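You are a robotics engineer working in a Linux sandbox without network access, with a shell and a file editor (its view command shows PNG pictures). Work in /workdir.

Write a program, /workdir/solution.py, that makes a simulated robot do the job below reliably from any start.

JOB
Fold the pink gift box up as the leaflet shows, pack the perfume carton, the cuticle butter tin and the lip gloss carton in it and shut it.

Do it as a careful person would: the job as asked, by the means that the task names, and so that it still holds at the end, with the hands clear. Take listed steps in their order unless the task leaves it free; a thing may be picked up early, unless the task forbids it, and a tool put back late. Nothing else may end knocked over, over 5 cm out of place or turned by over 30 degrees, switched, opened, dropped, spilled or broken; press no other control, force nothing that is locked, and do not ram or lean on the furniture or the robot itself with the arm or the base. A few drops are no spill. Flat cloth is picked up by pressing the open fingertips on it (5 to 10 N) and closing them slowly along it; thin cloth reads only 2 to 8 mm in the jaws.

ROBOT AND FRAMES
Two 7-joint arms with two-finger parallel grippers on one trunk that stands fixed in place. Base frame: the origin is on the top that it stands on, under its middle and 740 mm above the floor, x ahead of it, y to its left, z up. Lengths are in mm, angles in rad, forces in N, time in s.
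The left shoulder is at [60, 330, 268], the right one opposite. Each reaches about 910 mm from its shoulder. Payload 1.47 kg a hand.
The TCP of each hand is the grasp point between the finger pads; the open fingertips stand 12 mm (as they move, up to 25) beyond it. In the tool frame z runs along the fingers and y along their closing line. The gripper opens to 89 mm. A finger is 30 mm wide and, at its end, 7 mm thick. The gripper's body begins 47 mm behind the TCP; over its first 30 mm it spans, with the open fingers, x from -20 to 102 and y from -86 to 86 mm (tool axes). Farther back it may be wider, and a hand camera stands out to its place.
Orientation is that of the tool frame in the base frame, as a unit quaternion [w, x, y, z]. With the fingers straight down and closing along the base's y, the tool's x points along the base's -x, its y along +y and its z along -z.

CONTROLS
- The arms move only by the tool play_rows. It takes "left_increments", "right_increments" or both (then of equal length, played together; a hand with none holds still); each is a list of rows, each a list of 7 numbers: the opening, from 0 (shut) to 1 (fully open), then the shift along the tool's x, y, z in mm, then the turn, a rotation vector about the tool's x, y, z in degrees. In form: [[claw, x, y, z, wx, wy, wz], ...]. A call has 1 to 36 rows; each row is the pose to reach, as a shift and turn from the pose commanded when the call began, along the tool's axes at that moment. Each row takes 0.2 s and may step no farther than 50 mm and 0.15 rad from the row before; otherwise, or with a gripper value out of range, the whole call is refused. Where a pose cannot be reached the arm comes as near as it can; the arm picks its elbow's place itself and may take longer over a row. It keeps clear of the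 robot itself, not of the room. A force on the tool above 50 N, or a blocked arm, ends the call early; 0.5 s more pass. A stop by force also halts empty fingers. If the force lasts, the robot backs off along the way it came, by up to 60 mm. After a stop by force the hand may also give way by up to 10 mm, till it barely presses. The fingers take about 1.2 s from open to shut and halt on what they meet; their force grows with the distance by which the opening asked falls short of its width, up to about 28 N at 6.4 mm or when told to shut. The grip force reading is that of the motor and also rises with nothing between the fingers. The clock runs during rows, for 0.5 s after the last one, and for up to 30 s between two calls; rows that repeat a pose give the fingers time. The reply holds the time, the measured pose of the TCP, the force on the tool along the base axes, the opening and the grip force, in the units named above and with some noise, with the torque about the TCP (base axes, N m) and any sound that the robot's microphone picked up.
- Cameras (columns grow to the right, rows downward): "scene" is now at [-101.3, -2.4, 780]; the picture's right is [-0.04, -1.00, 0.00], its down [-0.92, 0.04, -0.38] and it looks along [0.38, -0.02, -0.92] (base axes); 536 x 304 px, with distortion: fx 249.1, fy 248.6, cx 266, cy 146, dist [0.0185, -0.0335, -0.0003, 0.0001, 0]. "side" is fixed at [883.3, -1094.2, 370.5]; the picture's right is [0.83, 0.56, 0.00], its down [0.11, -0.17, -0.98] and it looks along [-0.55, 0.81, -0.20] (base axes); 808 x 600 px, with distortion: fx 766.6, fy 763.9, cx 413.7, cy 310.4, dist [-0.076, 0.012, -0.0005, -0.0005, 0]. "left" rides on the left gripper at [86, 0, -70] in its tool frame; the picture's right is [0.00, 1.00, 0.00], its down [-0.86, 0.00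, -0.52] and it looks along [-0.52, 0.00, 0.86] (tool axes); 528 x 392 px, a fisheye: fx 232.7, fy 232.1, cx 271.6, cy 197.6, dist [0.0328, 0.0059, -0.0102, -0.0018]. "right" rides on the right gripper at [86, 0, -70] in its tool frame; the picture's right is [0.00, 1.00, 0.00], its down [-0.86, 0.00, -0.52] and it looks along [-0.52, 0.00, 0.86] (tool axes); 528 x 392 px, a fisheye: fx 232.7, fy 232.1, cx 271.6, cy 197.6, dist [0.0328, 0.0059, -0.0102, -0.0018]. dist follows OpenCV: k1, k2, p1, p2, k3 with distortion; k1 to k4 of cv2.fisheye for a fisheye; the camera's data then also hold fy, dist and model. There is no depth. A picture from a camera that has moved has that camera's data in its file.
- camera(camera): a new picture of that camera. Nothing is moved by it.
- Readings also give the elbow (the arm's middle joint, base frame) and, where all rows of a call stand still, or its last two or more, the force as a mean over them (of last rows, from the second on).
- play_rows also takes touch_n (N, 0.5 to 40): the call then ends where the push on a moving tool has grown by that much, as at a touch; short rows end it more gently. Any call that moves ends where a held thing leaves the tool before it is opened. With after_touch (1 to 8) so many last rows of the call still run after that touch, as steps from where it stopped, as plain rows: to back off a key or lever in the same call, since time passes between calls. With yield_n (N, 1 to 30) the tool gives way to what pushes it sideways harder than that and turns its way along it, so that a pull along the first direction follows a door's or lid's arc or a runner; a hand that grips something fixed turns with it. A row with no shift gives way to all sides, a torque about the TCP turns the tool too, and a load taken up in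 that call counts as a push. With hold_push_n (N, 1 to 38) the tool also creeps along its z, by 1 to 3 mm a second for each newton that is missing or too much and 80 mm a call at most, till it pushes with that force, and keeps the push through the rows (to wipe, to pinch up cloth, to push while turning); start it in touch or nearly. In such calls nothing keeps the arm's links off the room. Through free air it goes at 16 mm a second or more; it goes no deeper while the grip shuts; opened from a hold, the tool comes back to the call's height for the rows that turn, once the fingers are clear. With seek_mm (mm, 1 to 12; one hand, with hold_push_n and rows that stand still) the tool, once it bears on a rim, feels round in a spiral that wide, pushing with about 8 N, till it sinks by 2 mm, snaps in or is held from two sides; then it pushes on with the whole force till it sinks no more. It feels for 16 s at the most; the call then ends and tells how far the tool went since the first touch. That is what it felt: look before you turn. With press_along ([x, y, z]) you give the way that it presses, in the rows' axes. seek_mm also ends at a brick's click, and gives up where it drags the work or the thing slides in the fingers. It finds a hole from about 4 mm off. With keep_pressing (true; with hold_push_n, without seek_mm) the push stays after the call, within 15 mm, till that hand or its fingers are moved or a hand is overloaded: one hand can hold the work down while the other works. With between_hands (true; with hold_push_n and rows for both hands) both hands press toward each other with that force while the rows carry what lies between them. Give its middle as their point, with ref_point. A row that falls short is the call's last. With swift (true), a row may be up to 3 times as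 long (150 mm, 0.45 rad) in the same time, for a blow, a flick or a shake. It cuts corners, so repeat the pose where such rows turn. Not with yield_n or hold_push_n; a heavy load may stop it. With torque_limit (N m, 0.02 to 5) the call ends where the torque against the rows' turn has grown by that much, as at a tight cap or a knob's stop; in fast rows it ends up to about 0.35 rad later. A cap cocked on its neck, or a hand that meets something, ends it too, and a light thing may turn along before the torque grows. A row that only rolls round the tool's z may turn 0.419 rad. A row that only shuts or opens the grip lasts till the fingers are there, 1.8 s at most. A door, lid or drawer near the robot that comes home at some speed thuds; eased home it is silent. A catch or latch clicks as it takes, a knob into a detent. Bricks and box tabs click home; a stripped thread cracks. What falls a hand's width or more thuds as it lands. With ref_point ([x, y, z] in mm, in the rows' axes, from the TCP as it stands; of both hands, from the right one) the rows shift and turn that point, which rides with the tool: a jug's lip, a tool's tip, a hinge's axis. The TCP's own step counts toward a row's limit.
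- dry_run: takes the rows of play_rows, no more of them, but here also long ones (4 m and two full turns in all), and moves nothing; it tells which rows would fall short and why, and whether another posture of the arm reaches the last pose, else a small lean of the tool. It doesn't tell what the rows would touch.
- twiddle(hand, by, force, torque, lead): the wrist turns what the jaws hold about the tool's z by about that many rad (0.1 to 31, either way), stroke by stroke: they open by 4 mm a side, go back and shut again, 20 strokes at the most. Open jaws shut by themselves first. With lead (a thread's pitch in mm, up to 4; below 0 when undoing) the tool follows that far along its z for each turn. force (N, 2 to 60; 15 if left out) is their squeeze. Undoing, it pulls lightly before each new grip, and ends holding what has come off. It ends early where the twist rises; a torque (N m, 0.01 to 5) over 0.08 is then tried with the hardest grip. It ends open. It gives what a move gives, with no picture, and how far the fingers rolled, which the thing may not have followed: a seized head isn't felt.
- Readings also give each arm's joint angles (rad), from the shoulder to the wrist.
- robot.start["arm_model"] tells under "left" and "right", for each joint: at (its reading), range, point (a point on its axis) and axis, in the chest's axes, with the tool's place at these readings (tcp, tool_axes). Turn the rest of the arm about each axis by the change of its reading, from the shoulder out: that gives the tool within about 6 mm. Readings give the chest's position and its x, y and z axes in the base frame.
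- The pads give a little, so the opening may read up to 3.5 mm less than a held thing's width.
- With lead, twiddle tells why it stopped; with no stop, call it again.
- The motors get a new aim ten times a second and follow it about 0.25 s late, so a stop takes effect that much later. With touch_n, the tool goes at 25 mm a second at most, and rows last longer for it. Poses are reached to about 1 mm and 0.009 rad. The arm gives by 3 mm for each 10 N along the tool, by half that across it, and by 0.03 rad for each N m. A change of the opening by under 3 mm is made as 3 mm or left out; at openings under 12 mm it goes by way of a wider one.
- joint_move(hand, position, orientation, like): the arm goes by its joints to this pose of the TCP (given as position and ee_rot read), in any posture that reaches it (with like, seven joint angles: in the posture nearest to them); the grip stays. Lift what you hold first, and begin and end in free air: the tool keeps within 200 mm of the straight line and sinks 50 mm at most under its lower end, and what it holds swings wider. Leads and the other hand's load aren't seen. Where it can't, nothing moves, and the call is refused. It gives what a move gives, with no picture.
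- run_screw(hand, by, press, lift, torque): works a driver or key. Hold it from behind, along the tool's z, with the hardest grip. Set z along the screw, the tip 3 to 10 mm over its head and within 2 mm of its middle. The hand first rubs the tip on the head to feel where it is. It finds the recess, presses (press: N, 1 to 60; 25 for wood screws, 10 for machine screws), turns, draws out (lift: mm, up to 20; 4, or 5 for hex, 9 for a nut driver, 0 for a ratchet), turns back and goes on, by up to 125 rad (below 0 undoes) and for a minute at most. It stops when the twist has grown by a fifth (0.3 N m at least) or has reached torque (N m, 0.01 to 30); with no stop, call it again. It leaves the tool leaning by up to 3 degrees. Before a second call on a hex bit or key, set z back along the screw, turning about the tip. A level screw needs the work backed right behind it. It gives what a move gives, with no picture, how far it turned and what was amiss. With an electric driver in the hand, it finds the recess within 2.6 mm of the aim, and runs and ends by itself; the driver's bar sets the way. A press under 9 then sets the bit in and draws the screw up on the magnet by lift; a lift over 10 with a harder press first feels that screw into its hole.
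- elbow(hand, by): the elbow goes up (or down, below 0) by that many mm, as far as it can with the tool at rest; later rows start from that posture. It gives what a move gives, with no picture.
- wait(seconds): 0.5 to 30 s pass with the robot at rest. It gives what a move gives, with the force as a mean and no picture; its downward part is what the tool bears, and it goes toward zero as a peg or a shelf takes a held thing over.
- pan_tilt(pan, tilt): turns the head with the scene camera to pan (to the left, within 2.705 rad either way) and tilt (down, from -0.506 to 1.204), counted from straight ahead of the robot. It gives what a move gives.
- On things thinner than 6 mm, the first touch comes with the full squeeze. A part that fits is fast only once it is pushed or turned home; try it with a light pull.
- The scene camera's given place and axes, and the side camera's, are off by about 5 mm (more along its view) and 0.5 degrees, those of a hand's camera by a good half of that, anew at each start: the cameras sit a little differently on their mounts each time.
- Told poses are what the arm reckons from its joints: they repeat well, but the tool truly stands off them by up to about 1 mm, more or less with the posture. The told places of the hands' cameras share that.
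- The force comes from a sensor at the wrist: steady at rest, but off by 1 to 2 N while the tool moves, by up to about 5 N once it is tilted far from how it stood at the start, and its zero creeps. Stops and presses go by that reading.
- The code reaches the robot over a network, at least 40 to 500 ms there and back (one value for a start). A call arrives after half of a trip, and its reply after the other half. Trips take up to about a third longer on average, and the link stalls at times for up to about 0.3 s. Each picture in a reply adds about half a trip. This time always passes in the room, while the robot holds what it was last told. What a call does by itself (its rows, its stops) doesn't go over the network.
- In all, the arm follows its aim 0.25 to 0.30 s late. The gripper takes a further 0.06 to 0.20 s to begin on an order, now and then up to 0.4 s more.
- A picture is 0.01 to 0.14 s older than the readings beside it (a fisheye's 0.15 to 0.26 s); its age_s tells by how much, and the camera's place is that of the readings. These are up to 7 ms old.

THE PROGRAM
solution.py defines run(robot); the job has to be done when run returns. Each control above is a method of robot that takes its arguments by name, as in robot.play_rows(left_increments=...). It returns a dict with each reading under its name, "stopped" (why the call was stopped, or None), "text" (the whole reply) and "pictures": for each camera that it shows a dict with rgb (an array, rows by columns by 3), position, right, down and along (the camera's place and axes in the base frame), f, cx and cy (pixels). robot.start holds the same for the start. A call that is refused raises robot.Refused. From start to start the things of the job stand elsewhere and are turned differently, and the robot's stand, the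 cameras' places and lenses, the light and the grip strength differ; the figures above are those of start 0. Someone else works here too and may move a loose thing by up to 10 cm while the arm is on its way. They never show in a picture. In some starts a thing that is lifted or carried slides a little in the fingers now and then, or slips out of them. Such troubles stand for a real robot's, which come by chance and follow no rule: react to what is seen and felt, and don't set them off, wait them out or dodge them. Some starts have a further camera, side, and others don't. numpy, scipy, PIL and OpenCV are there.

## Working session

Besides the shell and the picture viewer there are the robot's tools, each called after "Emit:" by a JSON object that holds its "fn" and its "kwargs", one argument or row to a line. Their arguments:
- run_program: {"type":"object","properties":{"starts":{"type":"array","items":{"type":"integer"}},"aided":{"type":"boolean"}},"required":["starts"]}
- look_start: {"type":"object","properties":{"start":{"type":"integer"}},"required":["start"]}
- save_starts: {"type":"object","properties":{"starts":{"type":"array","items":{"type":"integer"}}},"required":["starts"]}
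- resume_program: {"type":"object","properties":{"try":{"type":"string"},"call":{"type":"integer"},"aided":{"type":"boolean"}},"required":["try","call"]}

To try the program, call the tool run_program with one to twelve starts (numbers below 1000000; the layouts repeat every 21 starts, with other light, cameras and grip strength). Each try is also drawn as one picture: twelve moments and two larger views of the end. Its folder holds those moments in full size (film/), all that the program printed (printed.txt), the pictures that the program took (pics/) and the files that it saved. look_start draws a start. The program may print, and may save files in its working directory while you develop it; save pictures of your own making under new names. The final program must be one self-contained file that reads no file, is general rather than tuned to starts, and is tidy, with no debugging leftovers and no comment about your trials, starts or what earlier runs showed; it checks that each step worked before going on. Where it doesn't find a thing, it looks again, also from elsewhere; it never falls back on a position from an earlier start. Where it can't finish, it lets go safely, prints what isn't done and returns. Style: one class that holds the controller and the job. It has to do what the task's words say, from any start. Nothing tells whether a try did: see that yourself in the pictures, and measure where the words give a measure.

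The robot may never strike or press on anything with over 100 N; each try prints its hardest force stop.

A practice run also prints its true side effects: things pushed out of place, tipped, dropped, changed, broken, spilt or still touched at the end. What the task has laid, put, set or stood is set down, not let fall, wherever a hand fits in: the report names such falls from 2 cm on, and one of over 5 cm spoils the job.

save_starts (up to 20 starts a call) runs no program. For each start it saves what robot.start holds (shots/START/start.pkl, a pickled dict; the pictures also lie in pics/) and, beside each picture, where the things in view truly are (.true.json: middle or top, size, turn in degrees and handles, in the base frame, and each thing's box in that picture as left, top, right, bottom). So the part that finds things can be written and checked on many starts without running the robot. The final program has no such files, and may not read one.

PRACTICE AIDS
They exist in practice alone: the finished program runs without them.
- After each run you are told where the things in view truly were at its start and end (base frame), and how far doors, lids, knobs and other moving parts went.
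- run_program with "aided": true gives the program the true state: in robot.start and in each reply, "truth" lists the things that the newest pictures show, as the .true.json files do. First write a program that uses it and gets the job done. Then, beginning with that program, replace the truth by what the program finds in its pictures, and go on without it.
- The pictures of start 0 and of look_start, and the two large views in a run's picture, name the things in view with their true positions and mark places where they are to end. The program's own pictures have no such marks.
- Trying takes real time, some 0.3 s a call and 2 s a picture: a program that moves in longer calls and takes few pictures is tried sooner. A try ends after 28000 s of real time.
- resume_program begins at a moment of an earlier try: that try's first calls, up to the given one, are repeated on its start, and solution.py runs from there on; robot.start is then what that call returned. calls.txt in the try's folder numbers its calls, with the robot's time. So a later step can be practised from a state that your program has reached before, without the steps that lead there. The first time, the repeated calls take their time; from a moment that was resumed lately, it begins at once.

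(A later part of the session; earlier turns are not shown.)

```bash
cd /workdir; cat src/c_plan.py; cat build.py; cat aid.py | head -80
```

```text
    # ---- Planning

    @staticmethod
    def posture(hand, pose):
        """Balls (x, y, z, radius) round an arm with its elbow up, the wrist's roll, and how strained it is."""
        p, R, shoulder = pose.p, pose.R, SHOULDER[hand]
        along = R[..., 2]
        hub = p - along * WRIST_BACK
        level = unit(cross(along, cross(Z, hub - shoulder)))
        aside = level
        for _ in range(8):
            wrist = hub - aside * WRIST_ASIDE
            distance = np.linalg.norm(wrist - shoulder, axis=-1, keepdims=True)
            line = (wrist - shoulder) / distance
            left = unit(cross(Z, line))
            ahead = np.clip((distance ** 2 + UPPER_ARM ** 2 - FOREARM ** 2) / (2 * distance), -UPPER_ARM, UPPER_ARM)
            elbow = shoulder + line * ahead + cross(line, left) * np.sqrt(UPPER_ARM ** 2 - ahead ** 2)
            fore = unit(wrist - elbow)
            bend = fore - along * dot(fore, along)[..., None]
            aside = unit(aside + unit(bend + .12 * level) * np.sign(dot(bend, level) + .12)[..., None])
        pivot, upper = cross(aside, along), unit(elbow - shoulder)
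        roll = np.degrees(np.arctan2(dot(cross(aside, R[..., 0]), -along), dot(aside, R[..., 0])))
        distance = distance[..., 0]
        strain = (shortfall(-distance, -600, 25) + shortfall(distance, 190, 20) + shortfall(-abs(roll), -140, 12)
                  + shortfall(dot(pivot, left), .6, .25) + shortfall(dot(bend, level), .3, .25)
                  + shortfall(np.linalg.norm((wrist - shoulder)[..., :2], axis=-1), 150, 25)
                  + shortfall(-abs(heading(line)), -135, 15) + shortfall(p[..., 0], 120, 110))
        half = pose.o / 2
        tool = [(0, s * y, z, r) for s in (1, -1) for y, z, r in
                ((half + 4, 10, 16), (half + 6, -16, 19), (28 + .7 * half, -52, 25), (17, -82, 38), (17, -125, 40))]
        tool = np.array(tool + [(-42, 0, -101, 26), (92, 0, -82, 26), (55, 0, -125, 18),
                                (0, 0, -170, 44), (0, 0, -212, 45), (0, 0, -250, 45)], float)
        outside, inside = np.sign(shoulder[1]) * left, -np.sign(shoulder[1]) * pivot
        forward = dot(elbow - shoulder, cross(left, Z))[..., None] - 52
        sway = np.maximum(.15 * forward, -.35 * forward)  # The elbow may be off its plane by so much.
        links = [(wrist, 46), ((wrist + hub) / 2, 44), (wrist + 60 * inside, 42), (wrist - 70 * fore + 55 * inside, 40)]
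        links += [(elbow + fore * d, 48) for d in (80, 145, 210, 280)]
        links += [(elbow, 65), (elbow + (80 + sway) * outside, 45), (elbow + (65 + sway) * outside + 70 * fore, 45)]
        links += [(shoulder + upper * d, 55) for d in (110, 175, 240)]
        links += [(shoulder - 80 * outside, 50), (shoulder - 65 * outside + 80 * upper, 46)]
        links += [(0 * p + shoulder - Z * d, 58) for d in (0, 70, 140, 210)]
        centres = np.concatenate([p[..., None, :] + tool[:, :3] @ np.swapaxes(R, -1, -2),
                                  np.stack([centre for centre, _ in links], -2)], -2)
        radii = np.r_[tool[:, 3], [radius for _, radius in links]]
        return np.concatenate([centres, np.broadcast_to(radii[:, None], centres.shape[:-1] + (1,))], -1), roll, strain

    def arm(self, hand):
        return self.posture(hand, self.measured(hand))[0]

    @staticmethod
    def gap(a, b):
        """Least distance between two sets of balls."""
        a, b = np.float32(a), np.float32(b)
        apart = -2 * b[..., :3] @ np.swapaxes(a[..., :3], -1, -2)
        apart += dot(a[..., :3], a[..., :3])[..., None, :] + 1
        apart += dot(b[..., :3], b[..., :3])[..., None]
        np.sqrt(apart, out=apart)
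        apart -= b[..., 3:]
        return (apart.min(-2) - a[..., 3]).min(-1).astype(float)

    def arm_gap(self, a, b):
        """Least distance between two arms, but for that between the two grippers."""
        return np.minimum(self.gap(a[..., 13:, :], b), self.gap(a, b[..., 13:, :]))

    @staticmethod
    def local(points, place):
        """Points of the base frame in the frame of a thing at (x, y, yaw)."""
        return (points - [place[0], place[1], 0]) @ turn(Z, place[2])

    def off_edges(self, points):
        return (np.array(TABLE) / 2 - abs(self.local(points, self.table)[..., :2])).min(-1)

    def off_walls(self, points):
        """How far points are from the table's back and ends, where walls stand."""
        q, (length, depth) = self.local(points, self.table), TABLE
        return np.minimum(length / 2 - abs(q[..., 0]), depth / 2 - q[..., 1])

    def off_leaflet(self, points, place):
        (width, length), q, slope = LEAFLET, self.local(points, place), turn(X, SLOPE) @ Y
        nearest = np.clip(q[..., :1], -width / 2, width / 2) * X + np.clip(q @ slope, 0, length)[..., None] * slope
        under = (q @ cross(X, slope) < 0) & (q[..., 1:] < length * slope[1:] + [60, 0]).all(-1)
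        return np.where(under, abs(q[..., 0]) - width / 2, np.linalg.norm(q - nearest, axis=-1))

    def off_tray(self, points):
        beyond = abs(self.local(points, self.tray)) - [TRAY[0] / 2, TRAY[1] / 2, 24]
        return np.linalg.norm(np.maximum(beyond, 0), axis=-1) + np.minimum(beyond[..., :2].max(-1), 0) * (
            beyond[..., 2] < 0)

    def clearances(self, hand, balls):
        """Room round an arm: to the walls, the leaflet, the post, its own foot, the other arm's foot and the tray."""
        centres, radii = balls[..., :-4, :3], balls[..., :-4, 3]
        return np.stack([(self.off_walls(centres) - radii).min(-1) - self.caution,
                         (self.off_leaflet(centres, self.leaflet) - radii)[..., :-3].min(-1) - self.caution,
                         self.gap(balls[..., :-4, :], POST), self.gap(balls[..., :16, :], balls[..., -7:, :]),
                         self.gap(balls[..., :20, :], COLUMN[OTHER[hand]]),
                         (self.off_tray(centres[..., :16, :]) - radii[..., :16]).min(-1)], -1)

    def arm_cost(self, hand, pose, at=None):
        """Cost of the strain on an arm and of its nearness to all but the thing that it works `at`, and the balls round it."""
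        balls, _, strain = self.posture(hand, pose)
        return strain + crowding(self.clearances(hand, balls) + 1e3 * np.array([0, at == 'leaflet', 0, 0, 0, at == 'tray'])), balls

    def box_cost(self, points, places):
        """Cost of having the box, with these points, at these places."""
        world, feet = spread(points, places), np.vstack([grid((-75, 75), (-40, 40)), points.mean(0) + Y * 20])
        standing = world[..., points[:, 2] > 8, :]
        cost = (shortfall(self.off_edges(spread(feet, places)).min(-1), 22, 8)
                + shortfall(self.off_walls(world).min(-1), 15, 10) + shortfall(self.off_tray(world).min(-1), 22, 10)
                + sum(shortfall(self.off_leaflet(world, place).min(-1), 25, 12) for place in (self.leaflet, *self.reserved)))
        if standing.size:
            balls = np.concatenate([standing, 0 * standing[..., :1]], -1)
            room = self.gap(balls, np.vstack([POST[:8], COLUMN['left'][:3], COLUMN['right'][:3]]))
            cost = cost + shortfall(room, 15, 15) + shortfall(room, 3, 4)
        return cost

    def card(self, radius, places=None):
        """Balls along all edges and creases of the box, where it is or at some other places."""
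        if places is None:
            points = rim(BLANK, box_frames(self.box_state()))[::2]
        else:
            points = spread(box_points(self.folds), places).reshape(-1, 3)
        return np.c_[points, np.full(len(points), radius)]

    @staticmethod
    def stack(poses):
        return Pose(np.array([pose.p for pose in poses]), np.array([pose.R for pose in poses]),
                    max(pose.o for pose in poses))

    def route(self, hand, target, other=None, rounds=35):
        """The safest way found that rises, swings round the arm's own axis and comes down, and its cost.

        A way has six stations, each a radius, bearing, height, roll and tilt. The best of some plain ways are varied
        at random for a number of rounds. `other` is the pose of the other hand, if that counts as being in the way.
        """
        start, axis, ends = self.goal[hand], SHOULDER[hand] * [1, 1, 0], []
        joint = np.degrees(self.reading[hand + '_joint angles'][6]) * (1 if hand == 'left' else -1)
        for pose, wound in ((start, joint), (target, self.posture(hand, target)[1])):
            tilt = unit(cross(-Z, pose.R[:, 2])) * np.degrees(np.arccos(np.clip(-pose.R[2, 2], -1, 1)))
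            bearing = heading(pose.p - axis)
            roll = heading(Rotation.from_rotvec(-np.radians(tilt)).apply(pose.R[:, 0])) - bearing
            ends.append([np.linalg.norm((pose.p - axis)[:2]), bearing, pose.p[2], wound + wrap(roll - wound), *tilt[:2]])
        blend = np.array([np.interp(range(25), (0, 4, 8, 16, 20, 24), station) for station in np.eye(6)]).T
        card = self.card(30 if self.picked else 5)
        other = other and self.posture(OTHER[hand], other)[0]

        def poses_along(ways):
            out, bearing, z, roll, *tilt = np.moveaxis(blend @ ways, -1, 0)
            lean = Rotation.from_rotvec(np.radians(np.stack([*tilt, 0 * z], -1)).reshape(-1, 3)).as_matrix()
            return Pose(axis + np.stack([out * cos(bearing), out * sin(bearing), z], -1),
                        lean.reshape(*z.shape, 3, 3) @ turn(Z, bearing + roll) @ aim(X), max(start.o, target.o))

        def costs_of(ways):
            poses = poses_along(ways)
            balls, _, strain = self.posture(hand, poses)
            room = [self.clearances(hand, balls), (balls[..., :16, 2] - balls[..., :16, 3]).min(-1),
                    self.gap(balls[..., :24, :], card)]
            room += [] if other is None else [self.gap(balls[..., :13, :], other[:13]), self.arm_gap(balls, other)]
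            room, steps = np.dstack(room), np.linalg.norm(np.diff(poses.p, axis=1), axis=-1)
            # Near the ends, no more room is asked for than there is.
            enough = np.minimum(*(room[:, [k]] + .12 * np.linalg.norm(poses.p - poses.p[:, [k]], axis=-1)[..., None] for k in (0, -1)))
            strain -= np.maximum(*(strain[:, [k]] * np.linspace(1 + k, -k, len(blend)) for k in (0, -1)))
            cost = np.maximum(strain, 0) + crowding(room, enough) + (shortfall(self.off_edges(poses.p), 50, 40) if self.picked else 0)
            return cost.max(1) + cost.mean(1) + steps.sum(1) / 5000 + np.square(np.diff(ways[..., 3:], axis=1) / 300).sum((1, 2))
        ways = np.tile(ends[0] + np.outer((0, 0, .25, .75, 1, 1), np.subtract(ends[1], ends[0])), (28, 1, 1))
        for way, (height, radius) in zip(ways, itertools.product((0, 140, 220, 290, 360, -110, -190), (0, 220, 320, 440))):
            way[1:5, 2] = np.maximum(way[1:5, 2], height) if height >= 0 else -height
            way[2:4, 0] = radius or way[2:4, 0]
        costs, chance = costs_of(ways), np.random.default_rng(0)
        for count, size in enumerate(np.resize(np.geomspace(1, .3, min(rounds, 7)), rounds)):
            if costs.min() < 1 + count // 7 * .4:
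                break
            best = np.argsort(costs)[:4]
            trials = np.repeat(ways[best], 10, 0)
            trials[:, 1:5] += size * chance.normal(0, (90, 18, 90, 35, 14, 14), (40, 4, 6)) * (chance.random((40, 4, 6)) < .3)
            ways, costs = np.vstack([ways[best], trials]), np.r_[costs[best], costs_of(trials)]
        way = poses_along(ways[costs.argmin()])
        return [Pose(way.p[k], way.R[k], target.o if k > 4 or hand in self.busy else start.o) for k in range(2, 25, 2)], costs.min()

    def stand_aside(self, hand, needed, wanted, shun=None):
        """Park a hand clear of the room, of the box and of the balls `needed`, if it can also of those `wanted`, and off a spot."""
        spots = [Pose(SHOULDER[hand] * [1, 1, 0] + [out * cos(bearing), out * sin(bearing), z],
                      aim((cos(bearing), sin(bearing))), self.goal[hand].o)
                 for bearing in range(-105, 106, 15) for out in (280, 350, 420, 490, 560) for z in (220, 290, 360, 430)]
        spots.append(self.goal[hand])
        cost, balls = self.arm_cost(hand, self.stack(spots))
        cost[-1] = 0
        gaps = np.array([[self.gap(arm, thing) for thing in things] for things in [(needed, wanted, self.card(0))] for arm in balls])
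        cost = (2 * cost + shortfall(gaps, (90, 90, 110), (28, 55, 60)).sum(1)
                + np.linalg.norm(self.stack(spots).p - self.goal[hand].p, axis=-1) / 2000)
        if shun is not None:
            cost = cost + shortfall(np.linalg.norm(self.stack(spots).p - shun, axis=-1), 250, 100)
        best, bar = None, cost[-1] - .3
        for k in sorted(np.argsort(cost[:-1])[:14:2], key=lambda k: cost[k] + self.route(hand, spots[k], None, 0)[1] / 2)[:4]:
            if cost[k] + .7 < bar:
                route, danger = self.route(hand, spots[k], self.measured(OTHER[hand]), 5)
                if danger < 6 and danger + cost[k] < bar:
                    best, bar = (route, danger), danger + cost[k]
        if best:
            self.fly(hand, *best)

    def rate(self, ways, shapes, places, limit=np.inf):
        """Cost of a step with the box at each of these places, up to a limit, and the way and hand that work best.

        A way has the poses of the hand that works and of the one that holds (or None), in the box frame. `shapes`
        are crease angles that the box goes through.
        """
        if len(places) > 4000:
            parts = [self.rate(ways, shapes, part, limit) for part in np.array_split(places, 2)]
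            return np.r_[parts[0][0], parts[1][0]], parts[0][1] + parts[1][1]
        base = self.box_cost(np.vstack([box_points({**self.folds, **shape}) for shape in ({}, *shapes)]), places)
        base += 3 * nearness(places, self.shunned, 45, 20)
        options = list(itertools.product(ways, HANDS))
        costs, choices = np.full(len(places), float(limit)), np.zeros(len(places), int)
        for number, (way, hand) in enumerate(options):
            cost, work = base + way.get('extra', {}).get(hand, 0), way['work']
            jobs = [(OTHER[hand], pose) for pose in (backed(way['hold'], 75), way['hold'])] if way.get('hold') else []
            jobs += [(hand, work[k]) for k in sorted(set(np.linspace(0, len(work) - 1, 6).round().astype(int)))]
            jobs += [(hand, backed(work[0], 30)), (hand, backed(work[-1], 60))]
            low = [tip for _, pose in jobs for tip in [pose.p + pose.R[:, 2] * reach(pose.o)] if tip[2] < 7]
            if low:
                cost += shortfall(self.off_edges(spread(np.array(low), places)).min(-1), 15, 8)
            alive, worst, holder = np.arange(len(places)), np.zeros(len(places)), None
            for mover, pose in jobs:
                live = (cost + worst)[alive] < costs[alive]
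                alive, holder = alive[live], None if holder is None else holder[live]
                extra, balls = self.arm_cost(mover, placed(pose, places[alive]))
                if mover != hand:
                    holder = balls
                    cost[alive] += .6 * extra
                    continue
                if holder is not None:
                    extra += risk(self.arm_gap(balls, holder) - 22, 20)
                worst[alive] = np.maximum(worst[alive], extra)
            alive = alive[(cost + worst)[alive] < costs[alive]]
            costs[alive], choices[alive] = (cost + worst)[alive], number
        return costs, [options[number] for number in choices]

    def stroke_cost(self, hand, poses, at=None):
        wound = abs(np.diff(self.posture(hand, poses)[1])).max() > 150
        return self.arm_cost(hand, poses, at)[0].max() + 50 * wound

    def dangers(self):
        """Cost of having the box, as it is now, at each of the planner's places."""
        points = box_points(self.folds)
        return np.minimum(np.hstack([self.box_cost(points, part) for part in np.array_split(PLACES, 12)]), CEILING)

    def wall_grips(self):
        """The grips on the front wall, each with its hand, and what they cost with the box at each of the planner's places."""
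        grips = [(hand, tip_at((u, -54, 34), aim(camera), 34.)) for hand in HANDS for u in (-45, 45) for camera in (X, -X)]
        costs = np.full((len(grips), len(PLACES)), 4 * CEILING, np.float32)
        for part in np.array_split(np.flatnonzero(self.off_edges(PLACES * [1, 1, 0]) > 45), 12):
            for cost, (hand, grip) in zip(costs, grips):
                cost[part] = np.maximum(*(self.arm_cost(hand, placed(pose, PLACES[part]))[0] for pose in (grip, backed(grip, 50))))
        return grips, costs

    def carry_plan(self, ways, shapes):
        """Work out what a step costs from anywhere if the box is first slid along by its front wall, in one grip or several.

        Returns a function that gives the next slide, if the cost from there on is under a limit.
        """
        (grips, strains), dangers = self.wall_grips, self.dangers()
        arrived, free = np.full(len(PLACES), 2 * CEILING), (dangers < CEILING) & (strains.min(0) < CEILING)
        arrived[free] = self.rate(ways, shapes, PLACES[free], 2 * CEILING)[0]
        toll = np.pad(((strains + dangers) / 6 + 50 * ~free).reshape(-1, *LATTICE, 24), [(0, 0), (1, 1), (1, 1), (0, 0)], constant_values=50)
        arrived = np.pad(arrived.reshape(*LATTICE, 24), [(1, 1), (1, 1), (0, 0)], constant_values=50)
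        steps = np.indices((3, 3, 3)).reshape(3, -1).T - 1
        lengths = np.linalg.norm(steps * [.03, .03, .06], axis=1) + ~steps.any(1)
        ahead = arrived + 3 * toll
        for _ in range(70):
            stay = np.minimum(arrived, .8 + (ahead + 3 * toll).min(0)) + 3 * toll
            ahead = np.minimum(stay, toll + grey_erosion(ahead, structure=-lengths.reshape(1, 3, 3, 3), mode='wrap'))

        def next_slide(limit):
            cell = np.round((self.place - PLACES[0]) / STEPS).astype(int) + [1, 1, 0]
            cells = [cell + step for step in steps]
            options = [(ahead[(k, *cell % arrived.shape)] + self.stroke_cost(hand, placed(grip, np.array([self.place, near]))) / 2
                        + self.tried[hand] + 2 * self.tried[k], k, n)
                       for k, (hand, grip) in enumerate(grips) for n, cell in enumerate(cells)
                       for near in [(cell - [1, 1, 0]) * STEPS + PLACES[0]]]
            cost, k, n = min(options)
            path = [cells[n]]
            while ahead[(k, *path[-1] % arrived.shape)] < stay[(k, *path[-1] % arrived.shape)] - 1e-4 and len(path) < 70:
                path.append(path[-1] + steps[np.argmin(ahead[(k, *((path[-1] + steps) % arrived.shape).T)] + lengths)])
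            path = np.vstack([self.place, (np.array(path) - [1, 1, 0]) * STEPS + PLACES[0]])
            path[1:-1] = (path[:-2] + path[1:-1] + path[2:]) / 3
            self.note('plan', 'carry', float(cost), path[-1])
            return functools.partial(self.carry, k, path) if cost < limit else None
        return next_slide

    def slide_plan(self, ways, shapes):
        """Work out what a step costs from anywhere if the flat blank is first dragged and twisted stroke by stroke.

        Returns a function that gives the next stroke, if the cost from there on is under a limit.
        """
        def read(table, places):
            table = table.reshape(*LATTICE, -1)
            at = (places - PLACES[0]) / STEPS
            return map_coordinates(np.dstack([table, table[..., :1]]), [at[..., 0], at[..., 1], at[..., 2] % table.shape[2]],
                                   order=1, cval=CEILING)

        def efforts(places, spots, shift, twist, danger):
            stops = np.array([slid(places, spots[0], shift * part, twist * part) for part in (0, 1 / 3, 2 / 3, 1)])
            hold = [read(table, spread(spots, stops[[0, -1]])).max(0).min(-1) for table in holds]
            return stops[-1], .15 + danger(stops[1:]).max(0) * .6 + np.minimum(*hold) / 2
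        points, floor, holds, visited = box_points(self.folds), PLACES[PLACES[:, 2] == 0], [], []
        for hand in HANDS:
            outward = turn(Z, heading(floor - SHOULDER[hand]) + np.array([[-50], [0], [50]])) @ aim(X)
            cost = self.arm_cost(hand, Pose(floor + 0 * outward[..., 0] + Z * 15, outward, OPEN))[0].mean(0)
            holds.append(np.minimum(cost + shortfall(self.off_edges(floor), 65, 15), CEILING))
        dangers = self.dangers()
        ahead, free = self.rate(ways, shapes, PLACES, 5)[0], dangers < CEILING
        ahead[ahead == 5] = CEILING
        strokes = [(DRAG_SPOTS, size * np.array([cos(a), sin(a), 0]), 0)
                   for size in (20, 55, 100) for a in np.arange(0, 360, 45 if size < 30 else 22.5)]
        strokes += [(spot[None], np.zeros(3), twist) for spot in TWIST_SPOTS for twist in (-45, -30, -15, 15, 30, 45)]
        links = [efforts(PLACES[free], *stroke, functools.partial(read, dangers)) for stroke in strokes]
        for ends, cost in links * 7:
            ahead[free] = np.minimum(ahead[free], cost + read(ahead, ends))
        strokes += [(DRAG_SPOTS, shift, 0) for shift in grid(*[np.arange(-35, 36, 10)] * 2)]
        strokes += [(spot[None], np.zeros(3), twist) for spot in TWIST_SPOTS for twist in (-37, -22, -8, 8, 22, 37)]

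        def next_stroke(limit):
            visited.append(self.place)
            ends, costs = map(np.array, zip(*(efforts(self.place, *stroke, functools.partial(self.box_cost, points))
                                              for stroke in strokes)))
            costs += np.minimum(read(ahead, ends), self.rate(ways, shapes, ends, CEILING)[0])
            costs += .4 * nearness(ends, visited, 22, 8)
            self.note('plan', 'slide', float(costs.min()), self.place)
            return functools.partial(self.drag, *strokes[costs.argmin()]) if costs.min() < limit else None
        return next_stroke

import glob
open('/workdir/job.py','w').write(''.join(open(f).read() for f in sorted(glob.glob('/workdir/src/*.py'))).rstrip()+'\n')
import sys,pickle,time,traceback; sys.path.insert(0,'/workdir')
from job import *
import job
np.set_printoptions(precision=1,suppress=True,linewidth=220)
NAMES={'front wall':'front','back wall':'back','lid':'lid','tuck flap':'tuck'}
for sn,s in (('right',1),('left',-1)):
    for a,b in (('front ear','front ear'),('back ear','back ear'),('outer wall','outer'),('wall top','top'),('inner wall','inner'),('lid wing','wing')): NAMES[sn+' '+a]=(b,s)
def short(k): return k if isinstance(k,str) else ''.join(w[0] for w in k[0].split())+'+-'[k[1]<0]
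ENV={9:(((21,71,46.7),(1220,800)),(-74,60,41)),2:(((333,-170,-90),(1220,800)),(395.7,-145.3,-94))}
class Aided(Packer):
    """practice wrapper: logs the truth"""
    quiet=False
    def __init__(s,robot):
        s.t0=time.time(); s.full=open('full.txt','w'); pics=robot.start.setdefault('pictures',{})
        for h in HANDS:
            if h not in pics: pics[h]=pickle.load(open('/workdir/shots/0/start.pkl','rb'))['pictures'][h]
        super().__init__(robot); s.true={}; s.tf={}; s.fresh={}; s.log=[]; s.n=0; s.take(robot.start); s.sounds=[]; s.shown={}
    def take(s,rep):
        tr=rep.get('truth') or []
        if isinstance(tr,dict): tr=tr.get('things',[])
        s.fresh={}
        for t in tr:
            n=t['name'].replace('pink gift box ',''); s.true[n]=t
            if n in NAMES: s.tf[NAMES[n]]=s.fresh[NAMES[n]]=t['now']
    def call(s,control,**a):
        s.n+=1; rep=super().call(control,**a); s.take(rep)
        s.log.append({k:v for k,v in rep.items() if k not in('pictures','truth','arm_model')})
        for l in rep['text'].split('\n'):
            if not l.startswith(('t:','left_','right_','chest','head','left joints allow','right joints allow','stops so far')) and 'as much as was asked' not in l and l.strip() and control!='camera' and l!='stopped: None': 'hardest' in l or s.say('  !',l[:150],loud='held thing' not in l and 'hardest' not in l and 'stopped in' not in l)
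        return rep
    def tplace(s):
        b=s.true['pink gift box']; return np.array([*b['centre'][:2],b['yaw']],float)
    def tstate(s): return np.r_[s.tplace(),[s.tf.get(n,0) for n in CREASES]]
    def err(s,x,names=None):
        e=x-s.tstate(); b=s.local(np.r_[x[:2],0],s.tplace())
        return f'err u{b[0]:+.1f} v{b[1]:+.1f} y{wrap(e[2]):+.1f} '+' '.join(f'{short(n)}={t:.0f}{d:+.0f}' for k,(n,t,d) in enumerate(zip(CREASES,s.tstate()[3:],e[3:])) if abs(d)>2.5 or (names is not None and names[k]))
    def note(s,*a):
        if a[0]=='plan' and a[1]=='route' and a[3]<1.5: return
        if a[0]=='plan':
            if a[1] not in ('slide',): s.say(*[round(x,1) if isinstance(x,float) else x for x in a[1:]],loud=a[1]=='route' and a[3]>4)
        elif a[0]=='survey': pickle.dump([{k:v for k,v in w.items() if k!='maps'} for w in a[2]],open('surveyviews.pkl','wb')); s.say('survey',np.array(a[1],float).round(2).tolist(),s.table,s.leaflet,s.tray,s.place)
        elif a[0]=='leaflet':
            t=s.true.get('gift box leaflet'); tp=t and np.r_[spread(np.array([[0,-96.5,0]]),np.r_[t['centre'][:2],t['yaw']])[0,:2],t['yaw']%360]
            s.say(' leaflet','%.2f'%a[1],len(a[2]),s.leaflet,tp,t and t['tilt'])
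        elif a[0]=='step': s.say('STEP',a[1],loud=False); s.save(f'./at{s.n:04d}.pkl')
        elif a[0]=='view': s.say(' view',a[1],'%.2f %.2f'%(a[2].share,a[2].latest),a[2].count,s.err(a[2].state),loud=False)
        elif a[0]=='sight':
            _,n,pl,sc,ed,wi,wo,view=a; t=s.true.get(n); e=t and np.r_[pl[:2]-t['centre'][:2],wrap(2*(pl[2]-t['yaw']))/2*(n[0]!='c')]; ok=np.mean(ed>.45)>.85 and wi.mean()>.25+3*wo.mean()
            s.say(' sight',n[:4],view['name'],'%.2f %.2f'%(sc,np.mean(ed>.45)),int(ok),e,t and s.local(np.array(t['centre']),s.tplace()),t and (round(wrap(t['yaw']-s.tplace()[2])),t['tilt']),loud=bool(t and ok and abs(e).max()>5))
        elif a[0]=='confirm': s.say(' confirm',a[1],'%.2f'%a[2].share,a[2].count,s.err(a[2].state),loud=a[2].share<.5)
        elif a[0]=='looked':
            _,views,exp,doubt,fit=a; e=fit.state-s.tstate(); s.say('look',len(views),'%.2f'%fit.share,s.tplace(),s.err(fit.state,doubt[3:]>4),loud=abs(e[:2]).max()>3 or abs(e[3:]).max()>8)
            pickle.dump(dict(views=[{k:v for k,v in w.items() if k!='maps'} for w in views],expected=exp,doubt=doubt,truth=s.tstate(),mounts=s.mounts,mount_doubt=s.mount_doubt,n=s.n,table=s.table),open(f'look{s.n:04d}.pkl','wb'))
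        else: s.say(*a,*(['F%.1f B%.1f'%(s.tf.get('front',0),s.tf.get('back',0))] if a[0] in('between','square','rolled','raised') and len(a)<4 else []),'|',' '.join(f'{short(k)}={v:.0f}' for k,v in s.fresh.items() if abs(v-s.shown.get(k,0))>.8),'|',*[f'{h[0]}{np.round(s.local(s.force(h)+[*s.place[:2],0],s.place))}' for h in HANDS],s.tplace(),loud=False); s.shown.update({k:v for k,v in s.fresh.items() if abs(v-s.shown.get(k,0))>.8})
    def say(s,*a,loud=True):
        print(f'#{s.n} [{time.time()-s.t0:.0f}/{time.process_time():.0f}]'+'*'*bool(loud),*a,file=s.full,flush=True)
        if not s.quiet or loud and s.quiet!=2: print(f'#{s.n}',*a)
    KEEP=('way_home','reserved','place','folds','table','leaflet','tray','goal','true','tf','n','mounts','mount_doubt','lenses','doubts','presents','hints','packing_sides','packed','busy','locked','creased','clicks','caution','picked')
    def save(s,name): pickle.dump({k:getattr(s,k) for k in s.KEEP if hasattr(s,k)},open(name if '/' in name else f'/workdir/v/{name}.pkl','wb'))
    def restore(s,name):
        for k,v in pickle.load(open(name if '/' in name else f'/workdir/v/{name}.pkl','rb')).items(): setattr(s,k,v[0] if k=='table' and isinstance(v,tuple) else v)
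    def items(s): print('   items',*[f"{n[:4]} {s.local(np.array(s.true[n]['centre']),s.tplace())} yaw {wrap(s.true[n]['yaw']-s.tplace()[2]):.0f} tilt {s.true[n]['tilt']}" for n in PRESENTS if n in s.true])
def main(cls):
    def deco(f):
        def run(robot):
            d=cls(robot)
            try: f(d)
            except (Blocked,Failed) as e: print('BLOCKED',d.n,e,[np.round(d.reading[h+'_joint angles'],2).tolist() for h in HANDS]); print(''.join(traceback.format_exc().split('\n')[3:12:2])[:600])
            pickle.dump(d.log,open('log.pkl','wb'))
        return run
    return deco
def regoal(d):
    d.goal={h:d.measured(h)._replace(o=d.measured(h).o) for h in HANDS}

def whole(d):
    """the whole job; the program's own prints go to the log"""
    import builtins
    d.quiet=2; job.print=lambda *a: d.say('PRINT',*a)
    try: d.work()
    except Exception: d.say('CRASH',traceback.format_exc()[-700:].replace('\n',' | ')); builtins.print('CRASH')
```

```bash
cd /workdir; grep -n "def search" -A42 src/a_bb_vision.py; grep -n "def colours" -A32 src/a_bb_vision.py; cat t12.py; cat views.py
```

```text
148:def search(views, marks, centre, distance, yaws, cell, allowed=None):
149-    """Place within `distance` of `centre` at which a thing's marks agree best with the pictures, and how well.
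150-
151-    Each set of marks has points of the thing, a function that scores a picture's colours from -1 to 1, and a weight.
152-    `allowed` tells which spots of the table come into question.
153-    """
154-    cells = int(distance / cell)
155-    margin = int(max(np.linalg.norm(points[:, :2], axis=1).max() for points, *_ in marks) / cell) + 2
156-    line = np.arange(-cells - margin, cells + margin + 1) * cell
157-    plane = np.stack(np.meshgrid(line + centre[0], line + centre[1], 0., indexing='ij'), -1)[:, :, 0]
158-    totals = np.zeros((len(yaws), 2 * cells + 1, 2 * cells + 1), np.float32)
159-    for points, score, weight in marks:
160-        levels = np.round(points[:, 2] / cell) * cell
161-        images = [score(view['maps']) for view in views]
162-        for level in np.unique(levels):
163-            chosen = points[levels == level]
164-            seen = np.array([sample(image, project(view, plane + Z * chosen[:, 2].mean())) for view, image in zip(views, images)])
165-            mean = seen.sum(0) / np.maximum(np.minimum(2 * abs(seen), 1).sum(0), 1) * weight / len(points)
166-            for total, yaw in zip(totals, yaws):
167-                for i, j in np.round(spread(chosen, (0, 0, yaw))[:, :2] / cell).astype(int) + margin:
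168-                    total += mean[i:i + 2 * cells + 1, j:j + 2 * cells + 1]
169-    if allowed:
170-        totals -= 9 * ~allowed(plane[margin:-margin, margin:-margin])
171-    k, i, j = np.unravel_index(totals.argmax(), totals.shape)
172-    return np.array([centre[0] + (i - cells) * cell, centre[1] + (j - cells) * cell, yaws[k]], float), totals.max()
173-
174-
175-def box_frames(state):
176-    """Turns and shifts of all panels, for a state made of the box's place and its crease angles."""
177-    frames = panel_frames(dict(zip(CREASES, state[3:])))
178-    return (turn(Z, state[2]) @ np.array([frames[name][0] for name in PANELS]),
179-            spread(np.array([frames[name][1] for name in PANELS]), state[:3]))
180-
181-
182-def lying(height=0., slope=0.):
183-    """Function that gives the frame of a single plate for its place."""
184-    return lambda place: ((turn(Z, place[2]) @ turn(X, slope))[None], np.array([[place[0], place[1], height]]))
185-
186-
187-def present_shape(present):
188-    """The top of a present, and the function that gives its frame."""
189-    outline = rectangle(present.length, present.width, present.width / 2 * (present.length == present.width))
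190-    return solid([outline], 0, 4), lying(4 + present.height)
9:def colours(rgb):
10-    """Maps that are about 1 where a picture shows a thing's colour, and about 0 round it.
11-
12-    Tints are measured from those of the wood and of the grey things in the same picture, whatever the light.
13-    """
14-    r, g, b = channels = np.moveaxis(np.log(blur(rgb.astype(np.float32), .7) + 4), -1, 0)
15-    contrast = np.sqrt(np.square(np.gradient(channels, axis=(1, 2))).sum((0, 1)))
16-    pink, yellow = .92 * r - 1.3 * g + .38 * b, .38 * r + .54 * g - .92 * b
17-    bright = g > min(3.7, np.median(g))
18-    wooden = bright & (yellow > np.percentile(yellow[bright], 82))
19-    pink, light = pink - np.median(pink[wooden]), g - np.median(g[wooden])
20-    yellow = yellow - np.percentile(yellow[bright & (abs(pink) < .07)], 8)
21-    lit, plain = ramp(light, -1.9, -1.5), ramp(abs(pink), .16, .08)
22-    maps = {
23-        'lit': lit,
24-        'edge': contrast / (contrast + .1),
25-        'pink': pink / .25 * lit,
26-        'wood': ramp(yellow + 2.5 * np.minimum(pink, 0), .08, .2) * plain * lit,
27-        'grey': 1 - yellow / .25,
28-        'table': np.maximum(np.clip(yellow / max(np.median(yellow[wooden]), .25), 0, 1) * plain, ramp(pink, .1, .18)) * lit,
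29-        'perfume carton': ramp(light, -.4, .15) * ramp(yellow, 0, .07) * ramp(yellow, .31, .22) * plain,
30-        'cuticle butter tin': ramp(-pink, .1, .4),
31-        'lip gloss carton': np.minimum(ramp(-yellow - pink / 4, 0, .09), ramp(pink, .03, .17)),
32-    }
33-    return {name: image.astype(np.float32) for name, image in maps.items()}
34-
35-
36-def project(view, points):
37-    """Pixels at which a camera sees points of the base frame. Those out of its sight come to lie off the picture."""
38-    x, y, z = np.moveaxis((points - view['position']) @ view['axes'], -1, 0)
39-    aside, k = np.hypot(x, y) + 1e-9, view['dist']
40-    angle = np.arctan2(aside, z)
41-    if view['model'] == 'fisheye':
from offline import *
import glob,sys,json
np.set_printoptions(precision=2,suppress=True,linewidth=200)
length,width=TRAY
face = grid(np.linspace(-.45, .45, 8) * length, np.linspace(-.43, .43, 4) * width, 8)
around = solid([rectangle(length + 28, width + 28)], 0, 25).points
line=grid(np.linspace(-.42, .42, 15) * length, [0], 20)
def colourful(maps): return blur(ramp(np.maximum(maps['cuticle butter tin'], maps['lip gloss carton']), .4, .8), 2)
def teal(maps): return blur(cv2.dilate(ramp(maps['cuticle butter tin'], .4, .8),np.ones((5,5))), 1.5)
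def purple(maps): return blur(cv2.dilate(ramp(maps['lip gloss carton'], .4, .8),np.ones((5,5))), 1.5)
def bare(maps): return 1-2*maps['wood'] - 2*ramp(maps['pink'], .4, .7) * ramp(maps['lip gloss carton'], .4, .2)
def spot(c): return lambda m: (lambda a: blur(cv2.dilate(a,np.ones((3,3))),1)-blur(a,14))(ramp(m[c],.4,.8))
M={'a':[(face,bare,.8),(around, lambda maps: maps['wood'], 1.3),(line,colourful,1)],
'b':[(face,bare,.6),(around, lambda maps: maps['wood'], 1.5),(line,colourful,1.5)]}
w,l=LEAFLET
def drawings(maps):
    ink = ramp(maps['pink'], .3, .7)
    return np.minimum(blur(ink, 5), blur((1 - ink) * (1 - maps['wood']) * maps['lit'], 5)) * 4 - maps['wood']
board = grid(np.linspace(-.47, .47, 12) * w, np.linspace(.04, .8, 8) * l) @ turn(X, SLOPE).T
ar = np.vstack([grid(np.linspace(-.5, .5, 12) * w, [-12]), grid([-w / 2 - 15, w / 2 + 15], np.linspace(0, 200, 6)) @ turn(X, SLOPE).T])
LM=[(board, drawings, 1), (ar, lambda maps: maps['wood'], .4)]
F=sorted(glob.glob('runs/*/surveyviews.pkl'))[::-1]
seen=set()
for f in F:
    n=int(f.split('start')[1].split('/')[0].split('_')[0]); k=n%21
    if n in seen or k not in ENV: continue
    seen.add(n)
    V=pickle.load(open(f,'rb'))[:8]
    for v in V: v['maps']=colours(v['rgb'])
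    d=make(k); t=d.tray; T=d.table; out=[]; on=lambda P:(d.off_edges(P)>50)
    for name,marks in M.items():
        p,s=search(V,marks,T,TABLE[0]/2+60,np.arange(0,180,12),10,on)
        p2,s2=search(V,marks,T,TABLE[0]/2+60,np.arange(0,180,12),10,lambda P:on(P)&(np.linalg.norm((P-t)[...,:2],axis=-1)>160))
        out.append(f'{name} {s:.2f} e{np.linalg.norm((p-t)[:2]):3.0f} next {s2:.2f} |')
    t=d.leaflet; on=lambda P:(d.off_edges(P)>190)&(d.local(P,T)[...,1]>-100)
    p,s=search(V,LM,T,610,T[2]+np.arange(-30,31,3),10,on)
    p2,s2=search(V,LM,T,610,T[2]+np.arange(-30,31,3),10,lambda P:on(P)&(np.linalg.norm((P-t)[...,:2],axis=-1)>300))
    print(n,*out,f'leaf {s:.2f} e{np.linalg.norm((p-t)[:2]):3.0f} next {s2:.2f}',d.local(t*[1,1,0],T)[:2].round(),flush=True)
from offline import *
import glob,json,re
def run_views(run,d):
    """call number -> view, for all the pictures of a run"""
    L=pickle.load(open(run+'/log.pkl','rb')); calls=[l.split() for l in open(run+'/calls.txt')]
    cams=[int(c[0]) for c in calls if len(c)>3 and c[3]=='camera']
    pics=sorted((p for p in glob.glob(run+'/pics/*.json') if not p.split('/')[-1].startswith('000') and 'true' not in p),key=lambda p:int(p.split('/')[-1].split('_')[0]))
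    assert len(cams)==len(pics),(len(cams),len(pics))
    def get(n):
        p=pics[cams.index(n)]; J=json.load(open(p)); J={k:np.array(v) if isinstance(v,list) else v for k,v in J.items()}
        J['rgb']=cv2.imread(p[:-4]+'png')[...,::-1].copy()
        d.reading=[x for x in L[:n] if 'left_position' in x][-1]
        return d.view(p.split('_')[-1][:-5],J)
    return cams,get
```

```bash
cd /workdir; cat src/a_base.py; cat mins.py; cat offline.py
```

```text
"""Folds the pink gift box, packs the three presents and shuts the lid.

Box frame: u runs along the floor's long side, v from the front wall to the lid, z up. Lengths are in mm and
angles in degrees. Every step is a set of hand poses in that frame; a planner picks the hands and the place on
the table where the step can be done, and the box is looked at before and after it.
"""
import contextlib
import functools
import itertools
import re
from collections import Counter, namedtuple

import cv2
import numpy as np
from scipy.linalg import block_diag
from scipy.ndimage import grey_erosion, map_coordinates
from scipy.spatial.transform import Rotation

Pose = namedtuple('Pose', 'p R o')  # TCP position, tool axes, opening
Solid = namedtuple('Solid', 'thickness points outs plates')
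Fit = namedtuple('Fit', 'state mounts covariance share latest count')  # shares of the outline in sight that were found

X, Y, Z = np.eye(3)
HANDS = ('left', 'right')
CAMERAS = (*HANDS, 'scene')
OTHER = {'left': 'right', 'right': 'left'}
SHOULDER = {'left': np.array([60., 330, 268]), 'right': np.array([60., -330, 268])}
WORKPLACE = np.array([350., 0, 20])  # the middle of the area in which both hands work well
UPPER_ARM, FOREARM, WRIST_BACK, WRIST_ASIDE = 297.7, 351.2, 247., 76.
OPEN = 88.7
CARD = 3.
INSIDE = np.array([86., 53, 63])  # half the length and width of the room in the box, and its height
LEAFLET, SLOPE = (420., 305.5), 60.2  # width and length of the leaning board, and its slope
TABLE, TRAY = (1220., 810.), (240., 130.)
EDGE_NOISE, MODEL_NOISE = 1.3, 1.2  # how far a seen edge may be off, in pixels, and a reckoned one, in mm

# The presents: their size and their way into the box. Each station of that way has the present's u and v, its height
# over the floor, its tilt toward the box's middle and its twist.
Present = namedtuple('Present', 'length width height way')
PRESENTS = {
    'perfume carton': Present(70, 36, 18, ((-24, 0, 80, 8, 0), (-26, 2, 14, 12, 0), (-30, 6, 4, 14, 0), (-52, 10, 3, 15, 0))),
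    'cuticle butter tin': Present(47, 47, 17, ((17, 6, 80, 3, 0), (18, 14, 14, 3, 0), (18, 16, 4, 3, 0), (3, 22, 3, 0, 0))),
    'lip gloss carton': Present(95, 20, 17, ((14, -4, 80, 4, 45), (14, -4, 29, 4, 45), (36, 0, 29, 10, 0), (54, 0, 26, 14, 0),
                                             (54, 2, 4, 14, 0), (55, 9, 3, 14, 0))),
}

# Spots where open fingertips press on the flat blank to drag it, and to twist it (on small panels, which turn
# easily), and the share of the fingertips' way and turn that the blank follows.
DRAG_SPOTS = np.array([(0, 0, 0), (0, 85, 0), (0, 160, 0)], float)
TWIST_SPOTS = np.array([(u, v, 0) for u in (114, -114) for v in (130, 42, -42)], float)
DRAG_SHARE, TWIST_SHARE = .65, .34

# Places (x, y, yaw) of the box that the planner tries, and the cost from which it takes them all to be equally bad.
STEPS, LATTICE, CEILING = np.array([20., 20, 15]), (36, 51), 12.
PLACES = np.indices((*LATTICE, 24)).reshape(3, -1).T * STEPS + [-60, -500, 0]

# Balls (x, y, z, radius) round the camera post, and round the room that an arm takes up over its own foot.
POST = np.array([(0, 0, 25, 52), (28, 0, 55, 48), (60, 0, 100, 32), (0, 0, 100, 40), (-85, 0, 100, 40)]
                + [(15 - .23 * z, 0, z, 30) for z in range(160, 800, 55)], float)
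COLUMN = {hand: np.array([(*SHOULDER[hand][:2], z, 62 if z < 200 else 100) for z in range(30, 600, 70)])
          for hand in HANDS}

# The least and the ample clearance of an arm, each with the shortfall that costs 1: to the walls, the leaflet, the
# post, its own foot, the other arm's foot and the tray, and on its way also to the table, the box, the other hand and its arm.
CLEARANCES = np.array([(14, 3, 55, 45), (30, 15, 90, 90), (25, 11, 75, 75), (45, 10, 75, 75), (30, 15, 90, 90), (15, 8, 0, 90),
                       (45, 10, 0, 90), (25, 10, 0, 90), (30, 10, 70, 75), (55, 10, 95, 75)], float)


def _panels():
    """Panels of the blank, parents first: name -> (parent, point on the crease, way out from it, outline)."""
    def span(u, v0, v1):
        return [(-u, v0), (u, v0), (u, v1), (-u, v1)]
    panels = {
        'floor': (None, (0, 0), (0, 0), span(93.3, -54, 54)),
        'front': ('floor', (0, -54), (0, -1), span(90, -117, -54)),
        'back': ('floor', (0, 54), (0, 1), span(90, 54, 117)),
        'lid': ('back', (0, 117), (0, 1), span(82, 117, 221.4)),
        'tuck': ('lid', (0, 221.4), (0, 1), span(82, 221.4, 278)),
    }
    ear = [(90, 57), (139, 57), (139, 98), (120, 113), (90, 113)]
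    sides = {
        'front ear': ('front', 90, [(u, -v) for u, v in ear]),
        'back ear': ('back', 90, ear),
        'outer': ('floor', 93.3, [(93.3, -54), (156.3, -54), (156.3, 54), (93.3, 54)]),
        'top': ('outer', 156.3, [(156.3, -51), (163.3, -51), (163.3, 51), (156.3, 51)]),
        'inner': ('top', 163.3, [(163.3, -51), (225, -48), (225, 48), (163.3, 51)]),
        'wing': ('lid', 82, [(82, 120), (103, 128), (124, 148), (139, 175), (139, 198), (82, 217)]),
    }
    for side in (1, -1):
        for name, (parent, crease, outline) in sides.items():
            parent = (parent, side) if parent in sides else parent
            panels[name, side] = (parent, (side * crease, 0), (side, 0), [(side * u, v) for u, v in outline])
    return panels


PANELS = _panels()
CREASES = list(PANELS)[1:]


class Failed(Exception):
    """The job cannot go on."""


class Blocked(Exception):
    """A move did not get where it was meant to."""


def dot(a, b):
    return np.einsum('...i,...i', a, b)


def cross(a, b):
    a, b = np.asarray(a), np.asarray(b)
    return a.take((1, 2, 0), -1) * b.take((2, 0, 1), -1) - a.take((2, 0, 1), -1) * b.take((1, 2, 0), -1)


def unit(v):
    v = np.asarray(v, float)
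    return v / np.sqrt(dot(v, v) + 1e-18)[..., None]


def wrap(angle):
    return (angle + 180) % 360 - 180


def heading(v):
    return np.degrees(np.arctan2(v[..., 1], v[..., 0]))


def cos(angle):
    return np.cos(np.radians(angle))


def sin(angle):
    return np.sin(np.radians(angle))


def turn(axis, angle):
    """Matrix that turns about an axis, for one angle or for many."""
    skew, angle = cross(np.eye(3), unit(axis)), np.asarray(angle)[..., None, None]
    return np.eye(3) + sin(angle) * skew + (1 - cos(angle)) * skew @ skew


def shortfall(value, wanted, scale):
    """Cost that grows as a clearance falls below what is wanted."""
    return (np.maximum(np.subtract(wanted, value), 0) / scale) ** 2


def risk(gap, wanted):
    """Cost of a gap: slight where it is ample, and steep below what is wanted."""
    return shortfall(gap, wanted, wanted / 2) + shortfall(gap, 3 * wanted, 3 * wanted)


def crowding(room, enough=np.inf):
    """Cost of the clearances in CLEARANCES' order. None needs to be more than `enough`."""
    least, steep, ample, gentle = CLEARANCES[:room.shape[-1]].T
    return (shortfall(room, np.minimum(least, enough), steep) + shortfall(room, np.minimum(ample, enough), gentle)).sum(-1)


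def nearness(places, others, distance, angle):
    """For each place, about how many of the others lie within a distance and an angle of it."""
    apart = places[:, None] - np.reshape(others, (-1, 3))
    return np.exp(-np.sum((apart[..., :2] / distance) ** 2, -1) - (wrap(apart[..., 2]) / angle) ** 2).sum(1)


def aim(camera, lean=(0, 0)):
    """Axes of a tool that points down with its camera toward `camera`, its rear end leaning toward u and v."""
    z = -unit([np.tan(np.radians(lean[0])), np.tan(np.radians(lean[1])), 1])
    x = np.array([camera[0], camera[1], 0.])
    x = unit(x - z * (x @ z))
    return np.column_stack([x, cross(z, x), z])


def reach(opening):
    """How far the fingertips stand beyond the TCP."""
    return np.sqrt(55 ** 2 - (opening / 2 - 8.9) ** 2) - 29.7


def tip_at(point, R, opening=0., x=0., y=0.):
    """Pose that brings the spot (x, y) of the fingertips' plane to `point`."""
    return Pose(np.asarray(point, float) - R @ [x, y, reach(opening)], R, opening)


def shifted(pose, by):
    return pose._replace(p=pose.p + by)


def backed(pose, distance):
    """A pose drawn back along its fingers."""
    return shifted(pose, -pose.R[..., 2] * distance)


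def placed(pose, place):
    """A pose of the box frame in the base frame, for one place (x, y, yaw) of the box or for many."""
    place = np.asarray(place, float)
    B = turn(Z, place[..., 2])
    return Pose(B @ pose.p + place * [1, 1, 0], B @ pose.R, pose.o)


def spread(points, place):
    """Points of the box frame in the base frame, for one place of the box or for many."""
    place = np.asarray(place, float)
    return points @ np.swapaxes(turn(Z, place[..., 2]), -1, -2) + (place * [1, 1, 0])[..., None, :]


def slid(places, spot, shift, twist):
    """Places of the box after it has been shifted, and twisted about one of its spots."""
    twisted = places + Z * twist
    return twisted + shift + (spread(spot[None], places) - spread(spot[None], twisted))[..., 0, :]


def panel_frames(folds):
    """Turn and shift that take each panel from the flat blank to its place at these crease angles."""
    frames = {None: (np.eye(3), np.zeros(3))}
    for name, (parent, crease, out, _) in PANELS.items():
        R, t = frames[parent]
        angle = folds.get(name, 0)
        if angle:
            hinge, fold = np.array([*crease, CARD / 2]), turn(cross([*out, 0], Z), angle)
            R, t = R @ fold, t + R @ (hinge - fold @ hinge)
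        frames[name] = (R, t)
    return frames


def box_points(folds):
    """Corners, edge middles and middles of all panels."""
    points = []
    for name, (R, t) in panel_frames(folds).items():
        if name:
            corners = np.array([(u, v, CARD / 2) for u, v in PANELS[name][3]])
            points.append(np.vstack([corners, (corners + np.roll(corners, 1, 0)) / 2, corners.mean(0)]) @ R.T + t)
    points = np.vstack(points)
    return points[np.unique(np.round(points / 18), axis=0, return_index=True)[1]]


import sys
from why import *
def ops(d):
    yield 'F',{'front':84},d.fold_front,()
    yield 'T',{'tuck':24},d.lift_tuck,()
    yield 'B',{'back':80},d.fold_back,()
    for s,(w,e) in itertools.product((1,-1),((-1,'front ear'),(1,'back ear'))): yield e[0]+'+-'[s<0],{(e,s):82},d.fold_ear,(s,w)
    for s in (-1,1):
        yield 'L',{('inner',s):26},d.lift_side,(s,)
        yield 'R',{},d.roll_side,(s,)
        d.lock(s)
        if s<0: yield 'tip',{'lid':-13},d.tip_lid_back,()
    yield 'CT',{'tuck':88},d.crease_tuck,()
    for s in (1,-1): yield 'W',{('wing',s):89},d.fold_wing,(s,)
    yield 'S',{'lid':76},d.shut_lid,()
if __name__=='__main__':
  for k in sys.argv[1:]:
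    d=make(int(k)); out=[]
    for name,res,f,a in ops(d):
        W,S,_=ways(d,f,*a); free=d.dangers()<6; c,ch=d.rate(W,S,PLACES[free],12); j=c.argmin()
        out.append(f'{name}:{c[j]:.1f}{ch[j][1][0]}{PLACES[free][j].astype(int).tolist()}n{(c<3).sum()}'.replace(' ','')); d.folds.update(res)
    print(k,*out,flush=True)
import pickle,numpy as np
from job import *
from vis import R
ENV=pickle.load(open('/workdir/v/env.pkl','rb'))
class Stop(Exception): pass
class Off(Packer):
    def note(s,*a): pass
    def prepare(s,ways,shapes=(),**o): s.args=(ways,shapes,o); raise Stop
def make(k):
    d=Off(R(pickle.load(open(f'/workdir/shots/{k}/start.pkl','rb'))))
    for n,v in ENV[k].items(): setattr(d,n,v[0] if n=='table' else v)
    return d
def ways(d,f,*a):
    try: f(*a)
    except Stop: return d.args

def from_run(run,n,state=None):
    """Packer at call n of a run, with the state saved at or before it"""
    import glob
    k=int(run.split('start')[1].split('_')[0].strip('/'))%21
    d=Off(R(pickle.load(open(f'/workdir/shots/{min(k,19)}/start.pkl','rb'))))
    f=state or [x for x in sorted(glob.glob(run+'/at*.pkl')) if int(x[-8:-4])<=n][-1]
    for a,v in pickle.load(open(f,'rb')).items(): setattr(d,a,v[0] if a=='table' and isinstance(v,tuple) else v)
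    L=[x for x in pickle.load(open(run+'/log.pkl','rb'))[:n] if 'left_position' in x]
    d.reading=L[-1]; d.goal={h:d.measured(h) for h in HANDS}
    return d
```

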